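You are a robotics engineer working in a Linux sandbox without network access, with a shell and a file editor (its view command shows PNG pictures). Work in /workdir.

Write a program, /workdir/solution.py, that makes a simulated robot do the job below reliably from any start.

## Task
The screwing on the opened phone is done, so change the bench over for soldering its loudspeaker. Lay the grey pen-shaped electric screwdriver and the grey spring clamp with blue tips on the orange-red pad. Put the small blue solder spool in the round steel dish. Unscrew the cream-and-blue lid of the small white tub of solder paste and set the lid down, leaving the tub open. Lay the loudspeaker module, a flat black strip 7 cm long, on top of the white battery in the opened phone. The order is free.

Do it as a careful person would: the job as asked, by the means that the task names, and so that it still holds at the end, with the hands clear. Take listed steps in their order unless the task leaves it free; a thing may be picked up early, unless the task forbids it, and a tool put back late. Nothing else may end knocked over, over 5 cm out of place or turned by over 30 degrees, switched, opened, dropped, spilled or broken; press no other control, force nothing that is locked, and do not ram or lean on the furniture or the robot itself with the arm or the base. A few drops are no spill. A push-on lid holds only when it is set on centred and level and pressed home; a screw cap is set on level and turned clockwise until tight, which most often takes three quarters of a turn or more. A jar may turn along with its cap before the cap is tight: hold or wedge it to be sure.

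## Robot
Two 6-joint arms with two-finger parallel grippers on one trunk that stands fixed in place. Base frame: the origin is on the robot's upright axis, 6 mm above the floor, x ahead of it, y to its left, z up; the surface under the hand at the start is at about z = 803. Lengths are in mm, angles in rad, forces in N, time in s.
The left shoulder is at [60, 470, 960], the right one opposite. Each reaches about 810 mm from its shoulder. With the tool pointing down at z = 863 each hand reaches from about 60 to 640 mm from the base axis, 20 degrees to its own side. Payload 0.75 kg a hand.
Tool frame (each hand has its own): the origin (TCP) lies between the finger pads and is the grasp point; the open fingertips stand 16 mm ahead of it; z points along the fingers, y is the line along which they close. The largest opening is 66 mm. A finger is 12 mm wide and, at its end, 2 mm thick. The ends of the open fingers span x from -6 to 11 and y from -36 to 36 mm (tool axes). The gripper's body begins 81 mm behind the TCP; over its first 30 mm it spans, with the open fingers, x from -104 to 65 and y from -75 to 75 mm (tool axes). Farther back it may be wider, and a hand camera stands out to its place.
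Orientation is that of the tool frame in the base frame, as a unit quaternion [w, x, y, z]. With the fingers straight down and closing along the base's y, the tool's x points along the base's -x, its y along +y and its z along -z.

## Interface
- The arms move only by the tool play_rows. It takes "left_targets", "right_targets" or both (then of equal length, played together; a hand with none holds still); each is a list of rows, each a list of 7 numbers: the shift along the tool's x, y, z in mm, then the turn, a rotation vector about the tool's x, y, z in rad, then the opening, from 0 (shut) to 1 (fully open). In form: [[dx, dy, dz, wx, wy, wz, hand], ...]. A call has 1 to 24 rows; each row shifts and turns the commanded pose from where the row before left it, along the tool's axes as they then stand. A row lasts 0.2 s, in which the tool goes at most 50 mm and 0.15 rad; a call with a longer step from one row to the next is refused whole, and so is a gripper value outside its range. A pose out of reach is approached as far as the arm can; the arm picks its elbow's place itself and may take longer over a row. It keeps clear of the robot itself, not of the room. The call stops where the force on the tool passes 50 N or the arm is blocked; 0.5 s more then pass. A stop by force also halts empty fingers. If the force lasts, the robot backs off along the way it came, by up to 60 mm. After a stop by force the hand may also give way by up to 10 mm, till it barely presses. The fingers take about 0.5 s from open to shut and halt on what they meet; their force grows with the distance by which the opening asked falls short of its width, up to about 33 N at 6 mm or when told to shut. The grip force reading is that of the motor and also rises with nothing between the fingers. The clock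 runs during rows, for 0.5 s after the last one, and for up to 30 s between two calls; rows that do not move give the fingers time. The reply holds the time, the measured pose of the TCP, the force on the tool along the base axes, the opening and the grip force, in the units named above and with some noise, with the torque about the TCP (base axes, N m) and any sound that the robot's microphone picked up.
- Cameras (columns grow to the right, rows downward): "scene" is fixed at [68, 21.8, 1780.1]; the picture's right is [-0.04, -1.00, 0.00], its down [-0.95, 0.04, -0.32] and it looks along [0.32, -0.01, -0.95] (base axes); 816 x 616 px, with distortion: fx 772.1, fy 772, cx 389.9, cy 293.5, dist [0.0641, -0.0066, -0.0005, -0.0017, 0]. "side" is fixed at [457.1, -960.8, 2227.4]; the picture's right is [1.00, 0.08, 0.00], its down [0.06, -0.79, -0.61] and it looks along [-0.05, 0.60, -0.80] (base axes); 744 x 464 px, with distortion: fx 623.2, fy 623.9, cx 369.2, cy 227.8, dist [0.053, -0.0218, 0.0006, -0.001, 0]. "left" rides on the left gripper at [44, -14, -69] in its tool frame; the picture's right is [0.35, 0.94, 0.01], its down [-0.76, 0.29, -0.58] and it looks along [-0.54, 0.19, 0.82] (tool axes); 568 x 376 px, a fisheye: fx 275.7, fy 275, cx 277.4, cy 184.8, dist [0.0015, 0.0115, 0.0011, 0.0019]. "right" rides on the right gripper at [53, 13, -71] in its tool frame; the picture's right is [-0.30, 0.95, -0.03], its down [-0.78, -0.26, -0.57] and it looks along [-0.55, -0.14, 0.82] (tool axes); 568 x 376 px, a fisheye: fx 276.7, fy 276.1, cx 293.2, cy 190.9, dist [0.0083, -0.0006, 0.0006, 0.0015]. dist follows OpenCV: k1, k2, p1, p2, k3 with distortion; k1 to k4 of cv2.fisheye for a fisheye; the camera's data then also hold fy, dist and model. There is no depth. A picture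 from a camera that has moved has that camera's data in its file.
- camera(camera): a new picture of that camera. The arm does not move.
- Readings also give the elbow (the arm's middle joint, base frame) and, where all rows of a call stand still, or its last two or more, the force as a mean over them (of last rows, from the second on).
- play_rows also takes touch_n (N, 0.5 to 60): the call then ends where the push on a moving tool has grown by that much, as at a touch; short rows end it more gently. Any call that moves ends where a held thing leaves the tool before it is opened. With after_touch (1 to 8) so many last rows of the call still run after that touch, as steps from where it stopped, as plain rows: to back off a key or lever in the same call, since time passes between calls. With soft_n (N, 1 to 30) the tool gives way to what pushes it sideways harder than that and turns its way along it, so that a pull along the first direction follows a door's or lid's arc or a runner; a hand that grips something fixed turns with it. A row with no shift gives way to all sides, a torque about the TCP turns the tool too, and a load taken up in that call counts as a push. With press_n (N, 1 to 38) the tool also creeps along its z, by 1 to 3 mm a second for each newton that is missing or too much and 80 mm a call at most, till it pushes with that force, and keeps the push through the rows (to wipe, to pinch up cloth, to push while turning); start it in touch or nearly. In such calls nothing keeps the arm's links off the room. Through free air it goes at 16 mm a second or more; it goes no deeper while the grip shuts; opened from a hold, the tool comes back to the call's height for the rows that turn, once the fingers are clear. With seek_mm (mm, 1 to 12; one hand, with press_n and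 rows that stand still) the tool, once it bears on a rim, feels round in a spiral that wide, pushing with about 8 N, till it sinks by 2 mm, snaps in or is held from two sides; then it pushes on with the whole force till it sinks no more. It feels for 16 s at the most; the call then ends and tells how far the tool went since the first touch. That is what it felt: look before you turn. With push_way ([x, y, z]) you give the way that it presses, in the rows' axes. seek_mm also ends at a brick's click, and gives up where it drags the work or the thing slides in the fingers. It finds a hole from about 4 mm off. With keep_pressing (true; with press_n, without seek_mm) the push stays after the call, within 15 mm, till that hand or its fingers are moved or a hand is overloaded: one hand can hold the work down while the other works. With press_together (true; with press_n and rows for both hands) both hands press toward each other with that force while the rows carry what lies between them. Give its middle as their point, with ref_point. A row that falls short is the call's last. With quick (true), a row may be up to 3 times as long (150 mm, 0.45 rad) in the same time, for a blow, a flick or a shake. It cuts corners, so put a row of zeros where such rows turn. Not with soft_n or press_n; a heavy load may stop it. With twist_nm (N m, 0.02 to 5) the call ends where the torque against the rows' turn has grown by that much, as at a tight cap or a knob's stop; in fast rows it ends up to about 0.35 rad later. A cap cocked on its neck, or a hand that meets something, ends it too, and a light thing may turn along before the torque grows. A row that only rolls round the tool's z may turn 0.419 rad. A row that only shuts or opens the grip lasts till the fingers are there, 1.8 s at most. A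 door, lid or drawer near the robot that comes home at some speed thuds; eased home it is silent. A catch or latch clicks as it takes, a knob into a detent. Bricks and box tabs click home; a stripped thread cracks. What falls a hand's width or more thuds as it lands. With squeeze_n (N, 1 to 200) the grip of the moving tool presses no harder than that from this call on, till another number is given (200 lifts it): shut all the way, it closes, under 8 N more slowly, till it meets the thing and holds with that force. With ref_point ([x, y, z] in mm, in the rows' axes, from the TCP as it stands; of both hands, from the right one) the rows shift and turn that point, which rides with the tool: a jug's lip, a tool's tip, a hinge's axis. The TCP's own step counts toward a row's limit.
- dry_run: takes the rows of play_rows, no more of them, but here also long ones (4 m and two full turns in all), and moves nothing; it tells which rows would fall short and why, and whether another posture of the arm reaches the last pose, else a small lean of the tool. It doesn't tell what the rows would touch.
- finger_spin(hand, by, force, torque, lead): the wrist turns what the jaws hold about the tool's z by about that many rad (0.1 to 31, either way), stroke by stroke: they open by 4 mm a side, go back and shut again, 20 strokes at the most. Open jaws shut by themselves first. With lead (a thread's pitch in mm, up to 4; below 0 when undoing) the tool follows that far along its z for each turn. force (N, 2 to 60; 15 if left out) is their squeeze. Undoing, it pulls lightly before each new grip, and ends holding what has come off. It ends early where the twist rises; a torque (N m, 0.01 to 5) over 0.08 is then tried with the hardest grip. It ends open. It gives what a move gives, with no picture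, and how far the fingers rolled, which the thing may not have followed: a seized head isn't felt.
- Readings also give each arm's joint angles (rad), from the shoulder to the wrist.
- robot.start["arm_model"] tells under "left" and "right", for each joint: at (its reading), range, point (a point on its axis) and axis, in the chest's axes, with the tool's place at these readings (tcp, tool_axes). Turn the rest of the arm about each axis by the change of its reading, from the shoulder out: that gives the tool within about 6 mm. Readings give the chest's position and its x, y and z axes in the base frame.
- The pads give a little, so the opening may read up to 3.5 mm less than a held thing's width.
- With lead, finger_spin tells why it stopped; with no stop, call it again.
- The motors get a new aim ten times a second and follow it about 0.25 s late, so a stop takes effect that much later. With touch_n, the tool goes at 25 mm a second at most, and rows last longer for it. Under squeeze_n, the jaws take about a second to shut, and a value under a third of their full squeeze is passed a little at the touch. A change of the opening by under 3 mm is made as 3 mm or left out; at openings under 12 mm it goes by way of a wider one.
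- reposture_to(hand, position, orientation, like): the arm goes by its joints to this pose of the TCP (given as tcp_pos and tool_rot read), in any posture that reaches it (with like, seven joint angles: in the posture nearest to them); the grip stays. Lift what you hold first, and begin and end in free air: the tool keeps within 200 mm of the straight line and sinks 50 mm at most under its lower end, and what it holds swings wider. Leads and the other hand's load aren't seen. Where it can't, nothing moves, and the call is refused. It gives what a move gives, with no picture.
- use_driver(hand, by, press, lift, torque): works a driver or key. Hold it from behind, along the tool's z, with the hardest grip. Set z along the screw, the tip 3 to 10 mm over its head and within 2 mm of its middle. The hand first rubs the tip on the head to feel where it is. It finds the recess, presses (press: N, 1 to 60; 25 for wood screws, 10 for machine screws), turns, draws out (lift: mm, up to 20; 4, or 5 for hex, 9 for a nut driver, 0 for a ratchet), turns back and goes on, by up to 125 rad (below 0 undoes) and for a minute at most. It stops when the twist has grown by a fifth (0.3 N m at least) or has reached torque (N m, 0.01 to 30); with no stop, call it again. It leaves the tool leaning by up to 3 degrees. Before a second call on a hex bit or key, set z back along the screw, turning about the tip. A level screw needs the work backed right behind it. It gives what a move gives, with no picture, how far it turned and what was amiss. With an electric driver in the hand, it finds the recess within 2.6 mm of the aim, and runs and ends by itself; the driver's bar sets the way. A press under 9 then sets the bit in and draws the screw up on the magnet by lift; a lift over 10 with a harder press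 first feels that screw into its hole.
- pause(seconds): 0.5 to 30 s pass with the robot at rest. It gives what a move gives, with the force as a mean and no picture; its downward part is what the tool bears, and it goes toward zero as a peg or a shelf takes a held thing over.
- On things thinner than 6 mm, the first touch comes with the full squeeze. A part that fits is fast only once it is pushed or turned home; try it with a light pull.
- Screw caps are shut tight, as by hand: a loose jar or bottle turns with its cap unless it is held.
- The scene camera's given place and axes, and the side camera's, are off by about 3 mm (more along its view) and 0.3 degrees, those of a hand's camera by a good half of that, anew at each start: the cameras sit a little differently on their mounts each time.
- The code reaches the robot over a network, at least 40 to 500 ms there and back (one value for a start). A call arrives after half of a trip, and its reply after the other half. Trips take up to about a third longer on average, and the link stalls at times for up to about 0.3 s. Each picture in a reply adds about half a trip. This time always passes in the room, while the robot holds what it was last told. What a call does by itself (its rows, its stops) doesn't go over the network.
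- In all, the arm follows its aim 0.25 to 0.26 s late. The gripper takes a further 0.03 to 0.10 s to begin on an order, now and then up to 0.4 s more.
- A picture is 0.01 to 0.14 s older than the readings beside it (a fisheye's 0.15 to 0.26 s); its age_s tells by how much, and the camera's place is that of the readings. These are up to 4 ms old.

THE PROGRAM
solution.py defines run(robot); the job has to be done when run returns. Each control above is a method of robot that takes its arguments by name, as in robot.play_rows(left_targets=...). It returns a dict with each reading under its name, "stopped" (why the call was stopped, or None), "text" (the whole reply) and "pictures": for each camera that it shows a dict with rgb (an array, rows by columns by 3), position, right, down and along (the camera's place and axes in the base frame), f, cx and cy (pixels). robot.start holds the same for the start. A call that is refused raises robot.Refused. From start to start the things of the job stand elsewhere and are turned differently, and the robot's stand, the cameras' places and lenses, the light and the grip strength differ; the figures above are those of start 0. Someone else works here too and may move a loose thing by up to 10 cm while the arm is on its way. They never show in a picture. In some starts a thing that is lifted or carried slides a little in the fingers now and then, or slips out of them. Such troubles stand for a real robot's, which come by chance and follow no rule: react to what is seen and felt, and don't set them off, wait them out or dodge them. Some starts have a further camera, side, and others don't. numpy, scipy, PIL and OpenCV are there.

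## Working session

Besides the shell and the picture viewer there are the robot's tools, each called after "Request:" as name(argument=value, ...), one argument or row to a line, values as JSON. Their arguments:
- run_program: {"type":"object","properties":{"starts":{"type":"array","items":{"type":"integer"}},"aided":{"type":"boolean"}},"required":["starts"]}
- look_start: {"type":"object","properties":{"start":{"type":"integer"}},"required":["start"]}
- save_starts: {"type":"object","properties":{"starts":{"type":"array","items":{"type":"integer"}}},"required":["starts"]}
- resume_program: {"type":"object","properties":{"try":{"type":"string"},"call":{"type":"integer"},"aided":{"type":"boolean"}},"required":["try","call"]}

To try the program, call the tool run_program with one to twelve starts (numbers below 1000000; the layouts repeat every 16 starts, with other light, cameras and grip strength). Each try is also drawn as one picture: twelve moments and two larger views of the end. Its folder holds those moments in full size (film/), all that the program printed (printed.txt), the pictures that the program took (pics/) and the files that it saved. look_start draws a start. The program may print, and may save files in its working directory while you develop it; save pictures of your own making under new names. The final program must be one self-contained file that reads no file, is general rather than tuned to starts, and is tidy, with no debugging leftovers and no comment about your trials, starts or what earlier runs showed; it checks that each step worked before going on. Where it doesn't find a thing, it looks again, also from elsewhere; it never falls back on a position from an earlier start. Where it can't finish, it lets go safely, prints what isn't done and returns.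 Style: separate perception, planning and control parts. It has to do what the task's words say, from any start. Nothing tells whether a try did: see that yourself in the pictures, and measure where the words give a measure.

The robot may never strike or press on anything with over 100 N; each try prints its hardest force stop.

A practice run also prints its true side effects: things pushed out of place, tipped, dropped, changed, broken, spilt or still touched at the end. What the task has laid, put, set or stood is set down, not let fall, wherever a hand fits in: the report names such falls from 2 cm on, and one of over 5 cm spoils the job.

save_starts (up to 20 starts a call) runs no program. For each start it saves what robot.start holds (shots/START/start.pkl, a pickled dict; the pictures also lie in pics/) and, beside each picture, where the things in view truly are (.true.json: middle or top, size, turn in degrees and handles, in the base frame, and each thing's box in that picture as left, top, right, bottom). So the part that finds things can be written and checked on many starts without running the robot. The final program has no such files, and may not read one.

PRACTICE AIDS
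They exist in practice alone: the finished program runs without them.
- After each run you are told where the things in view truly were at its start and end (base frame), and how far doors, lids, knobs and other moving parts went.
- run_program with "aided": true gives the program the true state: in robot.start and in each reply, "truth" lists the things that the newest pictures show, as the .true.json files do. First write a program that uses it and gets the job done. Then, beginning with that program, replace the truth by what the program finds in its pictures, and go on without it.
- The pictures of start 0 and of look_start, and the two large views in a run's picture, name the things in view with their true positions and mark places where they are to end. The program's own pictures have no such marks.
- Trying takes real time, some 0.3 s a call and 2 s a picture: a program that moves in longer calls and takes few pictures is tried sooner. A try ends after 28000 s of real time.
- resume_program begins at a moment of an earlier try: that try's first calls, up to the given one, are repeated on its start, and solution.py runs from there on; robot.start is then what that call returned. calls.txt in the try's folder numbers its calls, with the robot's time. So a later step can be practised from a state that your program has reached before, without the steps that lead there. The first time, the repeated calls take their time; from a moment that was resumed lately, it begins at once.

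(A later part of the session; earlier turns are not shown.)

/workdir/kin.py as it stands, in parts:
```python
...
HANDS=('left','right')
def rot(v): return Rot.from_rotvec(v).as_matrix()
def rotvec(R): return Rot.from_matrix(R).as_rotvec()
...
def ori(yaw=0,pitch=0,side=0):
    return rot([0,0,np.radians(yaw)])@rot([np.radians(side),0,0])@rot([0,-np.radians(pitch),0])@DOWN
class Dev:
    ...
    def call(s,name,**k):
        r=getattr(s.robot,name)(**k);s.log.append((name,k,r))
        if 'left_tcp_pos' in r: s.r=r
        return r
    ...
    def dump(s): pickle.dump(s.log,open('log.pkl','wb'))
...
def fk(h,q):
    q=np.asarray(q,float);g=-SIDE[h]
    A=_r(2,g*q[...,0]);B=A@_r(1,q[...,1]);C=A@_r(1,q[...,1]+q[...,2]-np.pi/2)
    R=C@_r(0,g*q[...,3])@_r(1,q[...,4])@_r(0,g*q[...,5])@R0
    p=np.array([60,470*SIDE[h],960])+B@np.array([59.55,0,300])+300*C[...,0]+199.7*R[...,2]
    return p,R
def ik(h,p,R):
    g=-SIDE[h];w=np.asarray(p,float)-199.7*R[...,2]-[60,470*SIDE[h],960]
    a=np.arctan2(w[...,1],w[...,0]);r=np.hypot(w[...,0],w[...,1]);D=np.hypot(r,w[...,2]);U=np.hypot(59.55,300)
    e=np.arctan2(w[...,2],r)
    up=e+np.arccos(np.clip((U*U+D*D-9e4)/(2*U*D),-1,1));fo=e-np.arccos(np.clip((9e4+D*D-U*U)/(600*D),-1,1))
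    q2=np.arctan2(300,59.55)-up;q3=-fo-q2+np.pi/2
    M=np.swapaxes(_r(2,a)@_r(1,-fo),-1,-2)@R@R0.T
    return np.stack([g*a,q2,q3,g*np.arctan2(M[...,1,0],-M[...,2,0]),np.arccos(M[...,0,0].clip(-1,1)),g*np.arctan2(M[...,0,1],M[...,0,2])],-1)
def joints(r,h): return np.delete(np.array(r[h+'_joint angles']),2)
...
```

View /workdir/v/h.jpg

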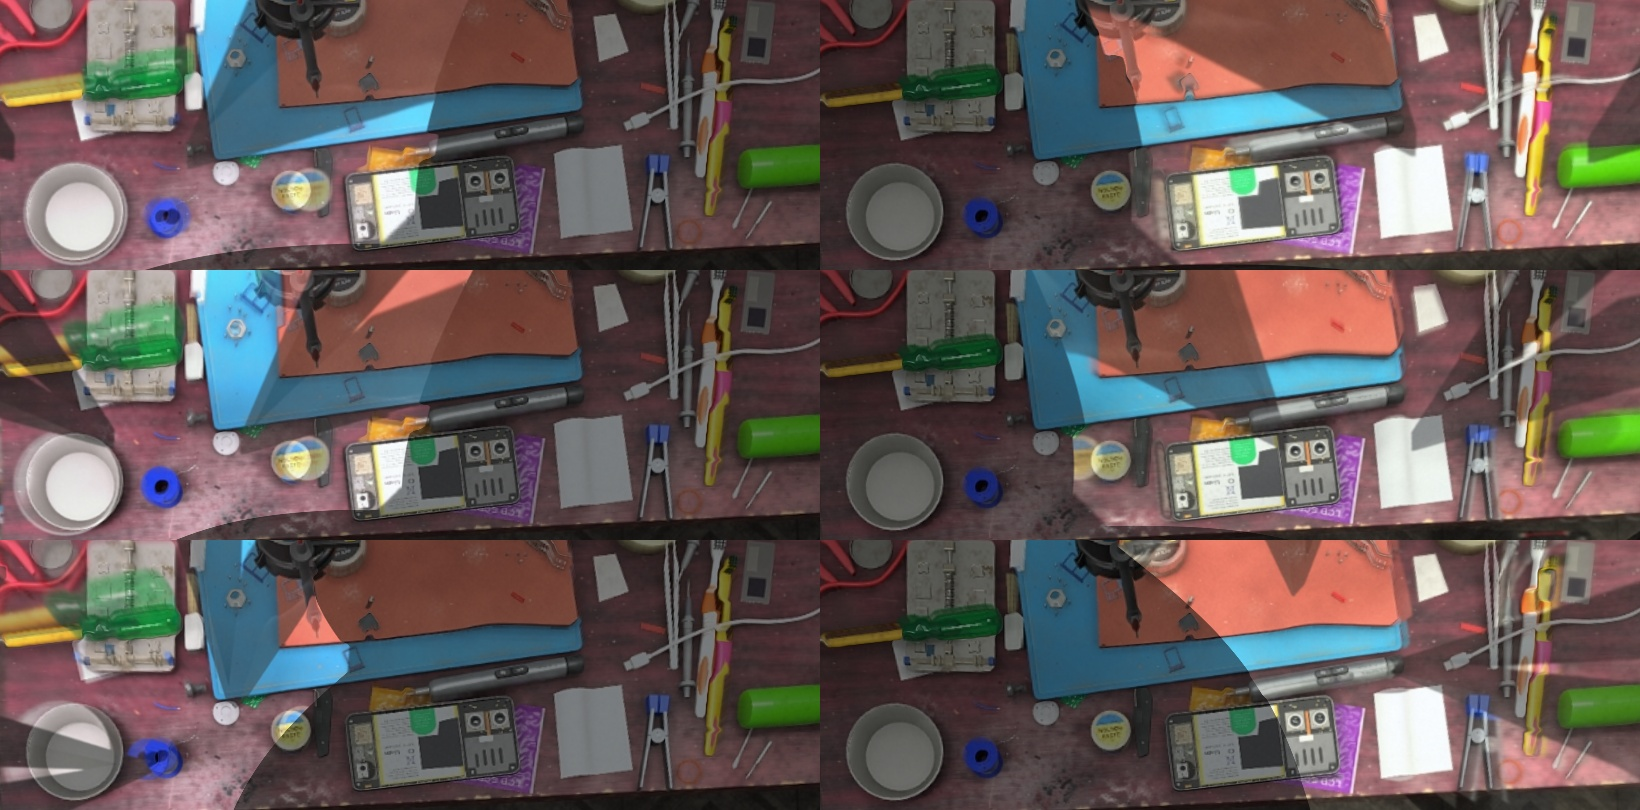

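```bash
cd /workdir
cat >> kin.py <<'E'
BAND=np.array([2.5,18,7,2,3,2])/1000
class Dev3(Dev):
    def __init__(s,robot,off):
        super().__init__(robot);s.off=off;s.lag={h:np.zeros(6) for h in HANDS};s.g={h:1 for h in HANDS}
    def q(s,h): return ik(h,s.r[h+'_tcp_pos'],fk(h,joints(s.r,h))[1])
    def true(s,h): return fk(h,s.q(h)+s.off[h])
    def path(s,h,Q,**k):
        q=s.q(h);lag=s.lag[h].copy();C=[q+lag];prev=q
        for t in Q:
            e=t-prev;sg=np.sign(e);lag=np.where((abs(e)>3e-4)&(sg*lag<BAND),sg*BAND,lag);C.append(t+lag);prev=t
        P,R=fk(h,np.array(C))
        rows=[[*(R[i].T@(P[i+1]-P[i])).tolist(),*rotvec(R[i].T@R[i+1]).tolist(),s.g[h]] for i in range(len(Q))]
        for i in range(0,len(rows),24):
            r=s.call('play_rows',**{h+'_targets':rows[i:i+24]},**k)
            if r['stopped']: print(r['stopped']);break
        n=s.q(h);s.lag[h]=np.where(abs(n-q)>.002,lag.clip(-BAND,BAND),C[-1]-n)
    def go(s,h,p,R,step=25,fix=3,**k):
        p=np.array(p,float);errs=[]
        for i in range(1+fix):
            p0,R0=s.true(h);w=rotvec(R0.T@R);n=max(1,int(np.ceil(max(np.linalg.norm(p-p0)/step,np.linalg.norm(w)/.09))));t=np.arange(1,n+1)[:,None]/n
            s.path(h,ik(h,p0+t*(p-p0),R0@rot(t*w))-s.off[h],**k)
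            errs.append((s.true(h)[0]-p).round(1))
            if np.linalg.norm(errs[-1])<.8: break
        print('go',*errs)
    def rows(s,h,rows,**k):
        r=s.call('play_rows',**{h+'_targets':rows},**k);s.g[h]=rows[-1][6];s.say(h,r)
    def say(s,h,r):
        print(s.true(h)[0].round(1),'F',r[h+'_force'],'T',r[h+'_torque'],r[h+'_gripper_width'],r[h+'_grip_force'],r['stopped'],[l for l in r['text'].split('\n') if len(l)>75])
    def look(s,h):
        r=s.call('camera',camera=h);T=r['truth'];T=T['things'] if isinstance(T,dict) else T
        print('   ',[(t['name'][-3:],t['centre'],t['yaw'],t['tilt']) for t in T if 'tub' in t['name']])
E
cat kin.py > solution.py; cat >> solution.py <<'E'
def run(robot):
    d=Dev3(robot,{'left':np.array([24,-26,38,-20,-48,-97])/1000,'right':np.zeros(6)})
    np.set_printoptions(suppress=True,linewidth=200)
    h='left'
    try:
        d.go(h,[350,130,790],ori(90));d.go(h,[348,104,760],ori(90));d.look(h)
        d.go(h,[348,104,725],ori(60),step=8);d.look(h)
        d.rows(h,[[0]*6+[0]]*3);d.look(h)
        d.rows(h,[[0]*5+[-.1,0]]*5);d.look(h)
        for f in(15,30):
            d.rows(h,[[0]*6+[0]]*10,press_n=f)
            d.rows(h,[[0]*6+[0]]*8+[[0]*5+[-.05,0]]*8,press_n=f);d.look(h)
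    finally: d.dump()
E
```

```text
(no output)
```

Request:
run_program(
  starts=[6],
  aided=true,
)

```text
start 6: the program ran to its end; ended at 29 s after 23 calls; force stops 0; side effects: paste tub is still touched; paste tub/cap is still touched; picture: runs/004_start6/film.png
truly, at the start (base frame, mm): electric screwdriver middle [383.0, -176.0, 706.0], turned -89.0 degrees; heat pad middle [508.0, -125.0, 712.0], turned -97.0 degrees; solder spool middle [357.0, 57.0, 709.0], turned 78.0 degrees; parts dish top [376.0, 227.0, 699.0], turned -88.0 degrees; solder paste tub middle [348.0, 104.0, 706.0], turned -110.0 degrees; loudspeaker module middle [373.0, -14.0, 699.0], turned -7.0 degrees; phone battery middle [339.0, -93.0, 704.0], turned -93.0 degrees; spring clamp middle [307.0, -291.0, 703.0], turned -11.0 degrees; red test probe middle [398.0, -22.0, 893.0], turned 89.0 degrees; microscope head middle [438.0, -19.0, 1006.0], slid to -0.0 (shut -19.0, open 19.0); focus knob middle [515.0, 8.0, 1006.0], turned to -0.0 degrees (shut -150.0, open 150.0); tub lid middle [348.0, 104.0, 715.0], turned -66.0 degrees; flat screwdriver middle [477.0, 182.0, 721.0], turned -93.0 degrees; wire offcut middle [410.0, 162.0, 698.0], turned -171.0 degrees; hex bolt middle [409.0, 99.0, 703.0], turned -38.0 degrees; parts dish middle [376.0, 227.0, 706.0], turned -88.0 degrees
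truly, at the end (base frame, mm): electric screwdriver middle [383.0, -176.0, 706.0], turned -89.0 degrees; heat pad middle [508.0, -125.0, 712.0], turned -97.0 degrees; solder spool middle [359.0, 52.0, 709.0], turned 76.0 degrees; parts dish top [376.0, 227.0, 699.0], turned -88.0 degrees; solder paste tub middle [368.0, 79.0, 706.0], turned -53.0 degrees; loudspeaker module middle [373.0, -14.0, 699.0], turned -7.0 degrees; phone battery middle [339.0, -93.0, 704.0], turned -93.0 degrees; spring clamp middle [307.0, -291.0, 703.0], turned -11.0 degrees; tub lid middle [368.0, 79.0, 715.0], turned -7.0 degrees; plastic washer middle [410.0, 73.0, 699.0], turned -85.0 degrees; hex bolt middle [409.0, 99.0, 703.0], turned -38.0 degrees; small circuit board middle [408.0, 42.0, 699.0], turned -42.0 degrees; plastic block middle [467.0, 85.0, 700.0], turned 83.0 degrees; phone screw middle [477.0, 46.0, 707.0], turned 95.0 degrees; phone screw middle [370.0, -38.0, 705.0], turned -93.0 degrees; phone screw middle [486.0, 54.0, 707.0], turned 110.0 degrees
truly, parts that move: microscope head slides from -19 (shut) to 19 (open) mm: -0 at the start, -0 to -0 on the way, -0 at the end; focus knob turns from -150 (shut) to 150 (open) degrees: -0 at the start, -0 to -0 on the way, -0 at the end; sprung jaw slides from 0 (shut) to 14 (open) mm: -0 at the start, -0 to -0 on the way, -0 at the end
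go [-0.2  1.5 -1.4] [-1.4 -0.1 -2.5] [ 0.7 -0.2  0.1]
go [0.5 1.  1.8] [ 0.1 -1.1 -0.1] [-0.4 -0.1 -1.4] [-0.1  0.2 -1.2]
    [('tub', [348.0, 104.0, 706.0], -110.0, 0), ('lid', [348.0, 104.0, 715.0], -66.0, 0)]
go [ 1.2  0.5 -0.3] [-0.3 -0.1 -1. ] [-0.6  1.1 -1.9] [-0.1 -0.2 -0.2]
    [('tub', [348.0, 104.0, 706.0], -110.0, 0), ('lid', [348.0, 104.0, 715.0], -66.0, 0)]
[348.6 103.5 725.8] F [-2.3, 3.0, -1.6] T [-0.37, -0.2, 0.07] 31.3 31.5 None []
    [('tub', [352.0, 102.0, 707.0], -109.0, 2), ('lid', [352.0, 102.0, 717.0], -65.0, 2)]
[348.4 102.5 726.2] F [0.7, -0.9, -1.4] T [0.03, 0.13, 0.04] 31.3 31.0 None []
    [('tub', [351.0, 101.0, 707.0], -81.0, 1), ('lid', [351.0, 101.0, 717.0], -37.0, 1)]
[356.9  92.  724.3] F [-8.1, 10.7, 18.6] T [0.3, 0.27, 0.01] 31.3 30.6 None []
[360.7  90.3 724.5] F [-3.2, 7.9, 18.2] T [0.47, 0.29, -0.06] 31.3 31.0 None []
    [('tub', [362.0, 88.0, 706.0], -61.0, 0), ('lid', [362.0, 88.0, 715.0], -14.0, 0)]
[364.5  84.6 724.5] F [-15.7, 21.4, 39.0] T [0.47, 0.26, -0.07] 31.3 31.0 None ['chest axes: [[1.0, 0.0, 0.0005], [0.0, 1.0, -0.0001], [-0.0005, 0.0001, 1.0]]']
[366.8  81.7 723.5] F [-8.4, 11.4, 35.1] T [0.63, 0.09, -0.18] 30.4 28.8 None ['left hand out of reach, approached as far as the arm can: row 11 (row 11: joint 6 at its end (1 is at the shoulder); short by 0.0 mm and 0.017 rad)']
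    [('tub', [368.0, 79.0, 706.0], -53.0, 0), ('lid', [368.0, 79.0, 715.0], -7.0, 1)]
```

```bash
cd /workdir
mkdir -p src; cat > src/a_geometry.py <<'E'
"""Change a phone-repair bench over from screwing to soldering.

The parts, in order: geometry, perception, planning, control and the job.
Lengths are in mm and angles in rad. Poses are 4 x 4 matrices in the base frame.
"""
import itertools
from dataclasses import dataclass, replace

import cv2
import numpy as np
from scipy import ndimage, sparse
from scipy.optimize import least_squares, minimize
from scipy.sparse.csgraph import dijkstra
from scipy.spatial.transform import Rotation

HANDS = ("left", "right")
SIDE = {"left": 1, "right": -1}


class Trouble(Exception):
    """A step did not work, or cannot be done as things stand."""


# =============================================================================
# Geometry: poses and the arms' kinematics
# =============================================================================

X, Y, Z = 0, 1, 2
UP = np.array([0.0, 0.0, 1.0])
UPPER_ARM = np.array([59.55, 0.0, 300.0])
FOREARM = 300.0
WRIST_TO_TCP = 199.7
FULL_OPENING = 66.0
FINGERTIP = np.array([2.5, 0.0, 16.0])  # midway between the fingers' ends, in tool axes
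FINGER_HALF_WIDTH = 6.0
# Inside the joints' ranges, and away from a straight elbow and a straight wrist.
JOINT_LOW = np.array([-2.9, -1.7, 0.40, -2.85, 0.28, -2.88])
JOINT_HIGH = np.array([2.9, 1.16, 3.0, 2.85, 2.1, 2.88])


def spin(axis, angle):
    """Poses that turn about a coordinate axis."""
    angle = np.asarray(angle, float)
    pose = np.zeros(angle.shape + (4, 4))
    i, j = (axis + 1) % 3, (axis + 2) % 3
    pose[..., axis, axis] = pose[..., 3, 3] = 1
    pose[..., i, i] = pose[..., j, j] = np.cos(angle)
    pose[..., j, i], pose[..., i, j] = np.sin(angle), -np.sin(angle)
    return pose


def shift(offset):
    """Poses that only shift."""
    offset = np.asarray(offset, float)
    pose = np.tile(np.eye(4), offset.shape[:-1] + (1, 1))
    pose[..., :3, 3] = offset
    return pose


def from_step(step):
    """Poses from six numbers: a shift and a rotation vector."""
    step = np.asarray(step, float)
    pose = shift(step[..., :3])
    pose[..., :3, :3] = Rotation.from_rotvec(step[..., 3:]).as_matrix()
    return pose


def step_between(first, second):
    """The shift and rotation vector, in the first pose's axes, that lead to the second."""
    pose = np.linalg.inv(first) @ second
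    return np.concatenate([place_of(pose), Rotation.from_matrix(pose[..., :3, :3]).as_rotvec()], -1)


def place_of(pose):
    return pose[..., :3, 3]


def yaw_of(pose):
    return np.arctan2(pose[..., 1, 0], pose[..., 0, 0])


def apply(pose, points):
    """Points given in one pose's axes, in the frame of that pose."""
    return np.asarray(points, float) @ pose[:3, :3].T + place_of(pose)


def norm(vectors):
    return np.linalg.norm(vectors, axis=-1)


def hand_pose(tips, yaw, pitch=0.0, lean=0.0):
    """The tool pose that has the fingertips at a point.

    The hand's camera looks toward yaw. Pitch tips the fingers that way and lean to the side.
    """
    return shift(tips) @ spin(Z, yaw) @ spin(X, lean) @ spin(Y, np.pi - pitch) @ shift(-FINGERTIP)


def tips_of(pose):
    return place_of(pose @ shift(FINGERTIP))


def shoulder_of(hand):
    return np.array([60.0, 470.0 * SIDE[hand], 960.0])


def arm_frames(hand, joints):
    """The forearm's and the wrist link's frames (at the wrist, x outward) and the tool pose."""
    waist, shoulder, elbow, twist, bend, roll = np.moveaxis(np.asarray(joints, float), -1, 0)
    way = -SIDE[hand]
    forearm = (shift(shoulder_of(hand)) @ spin(Z, way * waist) @ spin(Y, shoulder) @ shift(UPPER_ARM)
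               @ spin(Y, elbow - np.pi / 2) @ shift([FOREARM, 0, 0]) @ spin(X, way * twist))
    wrist = forearm @ spin(Y, bend)
    return forearm, wrist, wrist @ spin(X, way * roll) @ (shift([WRIST_TO_TCP, 0, 0]) @ spin(Y, np.pi / 2))


def tool_pose(hand, joints):
    return arm_frames(hand, joints)[2]


def joints_for(hand, pose):
    """Joint angles for tool poses. A pose out of reach gives a straight elbow."""
    way = -SIDE[hand]
    wrist = place_of(pose) - WRIST_TO_TCP * pose[..., :3, Z] - shoulder_of(hand)
    heading = np.arctan2(wrist[..., Y], wrist[..., X])
    rise = np.arctan2(wrist[..., Z], norm(wrist[..., :2]))
    span, upper = norm(wrist), norm(UPPER_ARM)
    upper_rise = rise + np.arccos(np.clip((upper**2 + span**2 - FOREARM**2) / (2 * upper * span), -1, 1))
    fore_rise = rise - np.arccos(np.clip((FOREARM**2 + span**2 - upper**2) / (2 * FOREARM * span), -1, 1))
    shoulder = np.arctan2(UPPER_ARM[Z], UPPER_ARM[X]) - upper_rise
    rest = spin(Y, fore_rise) @ spin(Z, -heading) @ pose @ spin(Y, -np.pi / 2)
    return np.stack([way * heading, shoulder, np.pi / 2 - fore_rise - shoulder,
                     way * np.arctan2(rest[..., 1, 0], -rest[..., 2, 0]),
                     np.arccos(np.clip(rest[..., 0, 0], -1, 1)),
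                     way * np.arctan2(rest[..., 0, 1], rest[..., 0, 2])], -1)


def within_range(joints):
    return np.all((joints > JOINT_LOW) & (joints < JOINT_HIGH), -1)
E
cat > src/e_space.py <<'E'
# =============================================================================
# Planning: room for the arms, and paths through it
# =============================================================================

MARGIN = 12.0  # kept from obstacles wherever there is room


def ball_grid(xs, ys, zs, radius):
    return [(x, y, z, radius) for x, y, z in itertools.product(xs, ys, zs)]


# The arm as balls (x, y, z, radius), in the frames that arm_frames gives.
FOREARM_BALLS = np.array(ball_grid((-20, -55, -90), (-20, 20), (0,), 34)
                         + ball_grid((-130, -170, -210, -250, -300), (0,), (0,), 36))
WRIST_BALLS = np.array(ball_grid((0, 25, 50), (0,), (0,), 28) + ball_grid((45,), (0,), (20,), 25))
GRIPPER_BALLS = np.array(ball_grid((-2, 24), np.linspace(-50, 50, 7), (-84,), 16)
                         + ball_grid((-20, 0), (0,), (-114,), 22)
                         + ball_grid((-42, -54, -66), (0,), (-128,), 11)
                         + ball_grid((-75,), (-11, 11), (-121,), 17)
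                         + ball_grid((-97,), (-11, 11), (-111,), 17))
# One finger, with y counted outward from its pad.
FINGER_BALLS = np.array(ball_grid((-1, 6), (1,), (13,), 3) + ball_grid((-2, 7), (3,), (0,), 6)
                        + ball_grid((-4, 9), (7,), (-22,), 10) + ball_grid((-8, 12), (14,), (-52,), 17)
                        + ball_grid((10,), (28,), (-76,), 14))
HAND_CAMERA_RADIUS = 17.0


@dataclass
class Block:
    """An obstacle: a box about a pose, rounded by a radius."""
    pose: np.ndarray
    half: np.ndarray
    radius: float = 0.0

    @classmethod
    def between(cls, frame, low, high, radius=0.0):
        low, high = np.array(low, float), np.array(high, float)
        return cls(frame @ shift((low + high) / 2), (high - low) / 2, radius)

    def distance(self, points):
        beyond = np.abs((points - place_of(self.pose)) @ self.pose[:3, :3]) - self.half
        return norm(np.maximum(beyond, 0)) + np.minimum(beyond.max(-1), 0) - self.radius


TRUNK = Block.between(np.eye(4), (-190, -600, 783), (190, 600, 833))
# The microscope as rounded boxes (low corner, high corner, radius), from the bench under its lens.
MICROSCOPE_PARTS = (((0, 0, 228), (0, 0, 370), 37),  # body
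                    ((-14, -14, 208), (14, 14, 230), 14),  # lens ring
                    ((-45, -9, 148), (-45, -9, 190), 4),  # needle of the hanging probe
                    ((-45, -9, 185), (-45, -9, 320), 8),  # its handle
                    ((-48, -60, 280), (250, -9, 335), 0),  # its holder and lead
                    ((-20, -54, 368), (42, 54, 425), 0),  # head
                    ((-55, -50, 410), (0, 50, 500), 0),  # eyepiece tubes
                    ((-85, -50, 455), (-30, 50, 520), 0),  # eyepieces
                    ((30, -30, 285), (280, 55, 385), 0))  # focus drive and boom


@dataclass
class Body:
    """The shape of one arm, with its fingers at some opening and whatever they hold."""
    hand: str
    camera: np.ndarray
    opening: float = FULL_OPENING
    load: np.ndarray = None

    def tool_balls(self):
        finger = FINGER_BALLS + [0, self.opening / 2, 0, 0]
        parts = [GRIPPER_BALLS, [[*self.camera, HAND_CAMERA_RADIUS]], finger, finger * [1, -1, 1, 1]]
        return np.vstack(parts + ([] if self.load is None else [self.load]))

    def balls(self, joints):
        """The balls' centres in the base frame, and their radii."""
        groups = (FOREARM_BALLS, WRIST_BALLS, self.tool_balls())
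        centres = [group[:, :3] @ np.swapaxes(frame[..., :3, :3], -1, -2) + frame[..., None, :3, 3]
                   for group, frame in zip(groups, arm_frames(self.hand, joints))]
        return np.concatenate(centres, -2), np.vstack(groups)[:, 3]


@dataclass
class Space:
    """What one arm has to keep clear of: blocks, and the other arm's balls."""
    body: Body
    blocks: list
    other: tuple = None

    def clearance(self, joints):
        """The distance to the nearest obstacle; far below zero outside the joints' ranges."""
        centres, radii = self.body.balls(joints)
        gaps = [(block.distance(centres) - radii).min(-1) for block in self.blocks]
        if self.other is not None:
            others, other_radii = self.other
            squares = (centres**2).sum(-1)[..., None] + (others**2).sum(-1) - 2 * centres @ others.T
            gaps.append((np.sqrt(np.abs(squares)) - other_radii - radii[:, None]).min((-1, -2)))
        return np.where(within_range(joints), np.min(gaps, 0), -1000.0)

    def clearance_at(self, poses):
        return self.clearance(joints_for(self.body.hand, poses))

    def is_free(self, start, end):
        """Whether the straight way keeps the margin, or at least what its ends keep."""
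        joints = straight_way(self.body.hand, start, end, 10.0, 0.06)
        if np.abs(np.diff(joints, axis=0)).max() > 0.35:
            return False
        gaps = self.clearance(joints)
        return bool(np.all(gaps >= np.minimum(np.linspace(*np.minimum(gaps[[0, -1]], MARGIN), len(gaps)),
                                              max(min(gaps[0], gaps[-1]), MARGIN / 2)) - 1))


def straight_way(hand, start, end, stride, turn):
    """Joint angles along a straight line of the TCP. The tool turns the way its joints allow."""
    ends = joints_for(hand, np.array([start, end]))
    rough = tool_pose(hand, np.linspace(*ends, 13))
    fastest_turn = 12 * norm(step_between(rough[:-1], rough[1:])[:, 3:]).max()
    count = 2 + int(max(norm(place_of(end) - place_of(start)) / stride, fastest_turn / turn))
    poses = tool_pose(hand, np.linspace(*ends, count))
    poses[:, :3, 3] = np.linspace(place_of(start), place_of(end), count)
    return joints_for(hand, poses)


def find_route(space, start, goal):
    """Poses, the goal last, with free straight ways between them: a lazily checked road map."""
    if space.is_free(start, goal):
        return [goal]
    hand, random = space.body.hand, np.random.default_rng(0)
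    ends = joints_for(hand, np.array([start, goal]))
    for spread in (1.0, 2.0):
        share = np.clip(random.uniform(-0.3, 1.3, (2, 900, 1)), 0, 1)
        poses = tool_pose(hand, ends[0] + share[0] * (ends[1] - ends[0])
                          + spread * random.normal(0, [0, 0, 0, 0.08, 0.08, 0.25], (900, 6)))
        poses[:, :3, 3] = (place_of(start) + share[1] * (place_of(goal) - place_of(start))
                           + spread * random.normal([-20, 15 * SIDE[hand], 8], [35, 45, 14], (900, 3)))
        nodes = np.concatenate([[start, goal], poses[space.clearance_at(poses) > MARGIN + 3][:90]])
        joints, places = joints_for(hand, nodes), place_of(nodes) * [1, 1, 2]
        costs = norm(places[:, None] - places) + 40 * norm(joints[:, None] - joints) + 25
        checked = set()
        while len(checked) < 600:
            before = dijkstra(costs, indices=0, return_predecessors=True)[1]
            if before[1] < 0:
                break
            route = [1]
            while route[0] != 0:
                route.insert(0, before[route[0]])
            for a, b in zip(route, route[1:]):
                if (a, b) not in checked:
                    checked.add((a, b))
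                    if not space.is_free(nodes[a], nodes[b]):
                        costs[a, b] = costs[b, a] = np.inf
                        break
            else:
                return list(nodes[route[1:]])
    raise Trouble(f"no free way for the {hand} arm")
E
cat > src/g_control.py <<'E'
# =============================================================================
# Control: one soft arm and its gripper
# =============================================================================

ROWS_PER_CALL = 24
DEAD_BAND = np.array([2.5, 17.0, 7.0, 2.0, 3.0, 2.0]) / 1000  # how far each joint trails its command
STIFFNESS = np.array([170.0, 140.0, 280.0]) * 1000  # of the first three joints, N mm / rad


class Arm:
    """Moves a hand to true poses, making up for its joints' offsets and friction."""

    def __init__(self, link, hand, calibration):
        self.link, self.hand, self.calibration = link, hand, calibration
        self.lead = np.zeros(6)  # by which the commanded joint angles are ahead of the read ones
        self.lead_from = self.read_joints()
        self.order = self.width / FULL_OPENING
        self.load = None

    def read(self, name):
        return np.asarray(self.link.readings[f"{self.hand}_{name}"], float)

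    def read_joints(self):
        pose = tool_pose(self.hand, np.delete(self.read("joint angles"), 2))
        pose[:3, 3] = self.read("tcp_pos")
        return joints_for(self.hand, pose)

    @property
    def joints(self):
        return self.calibration.true_joints(self.hand, self.read_joints())

    @property
    def pose(self):
        return tool_pose(self.hand, self.joints)

    @property
    def width(self):
        return float(self.read("gripper_width"))

    def play(self, steps, **options):
        """Play tool steps at the ordered opening. Raises Trouble if they were cut short."""
        rows = [[*map(float, step), float(np.clip(self.order, 0, 1))] for step in steps]
        for first in range(0, len(rows), ROWS_PER_CALL):
            reply = self.link.play(**{f"{self.hand}_targets": rows[first:first + ROWS_PER_CALL]}, **options)
            short = [line for line in reply["text"].splitlines() if "out of reach" in line]
            if reply["stopped"] or short:
                self.lead, self.lead_from = self.lead_by_force(), self.read_joints()
                raise Trouble(f"the {self.hand} arm stopped: {reply['stopped'] or short[0]}")

    def lead_by_force(self):
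        """The command's lead as the motors' effort shows it, for when a stop has reset it."""
        joints = self.read_joints() + 1e-4 * np.vstack([np.zeros(6), np.eye(6)[:3]])
        wrists = place_of(arm_frames(self.hand, joints)[0])
        return np.r_[-(wrists[1:] - wrists[0]) / 1e-4 @ self.read("force") / STIFFNESS, 0, 0, 0]

    def follow(self, way, **options):
        """Run through true joint angles, leading each moving joint by its dead band."""
        start = self.read_joints()
        lead = self.lead + self.lead_from - start
        commands, last = [start + lead], start
        for aim in self.calibration.read_joints(self.hand, way):
            moving = np.abs(aim - last) > 4e-4
            sense = np.sign(aim - last)
            lead = np.where(moving & (sense * lead < DEAD_BAND), sense * DEAD_BAND, lead)
            commands.append(aim + lead)
            last = np.where(moving, aim, last)
        poses = tool_pose(self.hand, np.array(commands))
        self.play(step_between(poses[:-1], poses[1:]), **options)
        self.lead_from = self.read_joints()
        arrived = np.abs(self.lead_from - start) > np.maximum(0.0025, 0.5 * np.abs(last - start))
        self.lead = np.where(arrived, np.clip(lead, -DEAD_BAND, DEAD_BAND), commands[-1] - self.lead_from)

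    def move(self, route, stride=25.0, within=1.5, **options):
        """Go along straight lines through poses, and close in on the last."""
        poses = [self.pose, *route]
        self.follow(np.vstack([straight_way(self.hand, a, b, stride, 0.085)[1:]
                               for a, b in zip(poses, poses[1:])]), **options)
        for _ in range(4):
            miss = step_between(self.pose, route[-1])
            if norm(miss[:3]) < within and norm(miss[3:]) < 0.015 * within:
                break
            self.follow(straight_way(self.hand, self.pose, route[-1], stride, 0.085)[1:])

    def open_to(self, width, **options):
        self.order = width / FULL_OPENING
        self.play(np.zeros((2, 6)), **options)


class Link:
    """The robot, and its latest readings."""

    def __init__(self, robot):
        self.robot, self.readings = robot, robot.start

    def play(self, **arguments):
        try:
            self.readings = self.robot.play_rows(**arguments)
        except self.robot.Refused as refusal:
            raise Trouble(f"a move was refused: {refusal}") from refusal
        return self.readings

    def picture(self, camera):
        return self.robot.camera(camera=camera)["pictures"][camera]
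E
cat > dev_rec.py <<'E'
import pickle, time, traceback
np.set_printoptions(suppress=True, linewidth=200, precision=1)
class Rec:
    def __init__(s, robot):
        s.robot=robot; s.start=robot.start; s.Refused=robot.Refused; s.log=[('start',{},robot.start)]
    def __getattr__(s, name):
        def f(**k):
            r=getattr(s.robot,name)(**k); s.log.append((name,k,r)); return r
        return f
    def dump(s): pickle.dump(s.log,open('log.pkl','wb'))
def things_of(r):
    T=r['truth']; T=T['things'] if isinstance(T,dict) else T
    return {t['name']:t for t in T}
E
cat > dev_survey.py <<'E'
class NoCal:
    def true_joints(s,h,q): return q
    def read_joints(s,h,q): return q
SURVEY={'left':[(-240,250,150,-25,0),(-200,300,100,-85,0),(-215,215,75,60,0),(-215,170,60,-60,25),(-230,300,70,0,15)],
        'right':[(-235,-110,150,20,0),(-200,-170,90,-55,0),(-70,-100,100,140,0),(-170,-110,80,85,0),(-215,40,60,65,30)]}
def run(robot):
    robot=Rec(robot)
    try:
        link=Link(robot);arms={h:Arm(link,h,NoCal()) for h in HANDS}
        T=things_of(robot.start);z=T['solder paste tub']['foot_top_z'][0];s=T['heat pad']['size'][0]/297
        B=shift([*T['heat pad']['centre'][:2],z])@spin(Z,np.radians(T['heat pad']['yaw']+90))
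        M=B@shift([-93*s,111*s,0])
        blocks=[TRUNK,Block.between(B,(-260,-900,-50),(600,500,35))]+[Block.between(M,np.array(a)*s,np.array(b)*s,r*s) for a,b,r in MICROSCOPE_PARTS]
        for h,a in arms.items(): a.move([hand_pose([300,480*SIDE[h],1010],0)],stride=35,within=30)
        link.picture('scene')
        for h,a in arms.items():
            sp=Space(Body(h,np.array([53,-13*SIDE[h],-79.])),blocks)
            for i,(x,y,zz,yaw,pitch) in enumerate(SURVEY[h]):
                g=B@hand_pose([x*s,y*s,zz],np.radians(yaw),np.radians(pitch))
                G=shift(np.random.default_rng(0).normal(0,1,(300,3))*np.linspace(0,40,300)[:,None])@g
                c=sp.clearance_at(G);k=np.argmin(norm(place_of(G)-place_of(g))+1000*(c<22))
                if k: print(h,i,c[0].round(),place_of(G[k])-place_of(g))
                a.move(find_route(sp,a.pose,G[k]),within=10)
                link.picture(h)
            if h=='left': a.move([hand_pose([300,400,z+70],-.5)],stride=35,within=30)
        link.picture('scene')
        if 'side' in robot.start['pictures']: link.picture('side')
    finally: robot.dump()
E
cat > build.py <<'E'
import sys,glob
parts=[open(f).read().strip('\n') for f in sorted(glob.glob('/workdir/src/*.py'))]
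open('/workdir/sol.py','w').write('\n\n\n'.join(parts)+'\n')
open('/workdir/solution.py','w').write('\n\n\n'.join(parts+[open(f).read() for f in sys.argv[1:]])+'\n')
E
python3 build.py dev_rec.py dev_survey.py; python3 -c "
from sol import *
import kin
q=np.array([.5,.3,1.5,.2,1.,.7])
for h in HANDS: print(tool_pose(h,q)[:3,3],kin.fk(h,q)[0],joints_for(h,tool_pose(h,q)))
print(hand_pose([0,0,0],0,.3).round(2))
"
```

```text
[487.48858916 198.42020729 975.94233464] [487.48858916 198.42020729 975.94233464] [0.5 0.3 1.5 0.2 1.  0.7]
[ 487.48858916 -198.42020729  975.94233464] [ 487.48858916 -198.42020729  975.94233464] [0.5 0.3 1.5 0.2 1.  0.7]
[[-0.96  0.    0.3  -2.34]
 [ 0.    1.    0.    0.  ]
 [-0.3   0.   -0.96 16.02]
 [ 0.    0.    0.    1.  ]]
```

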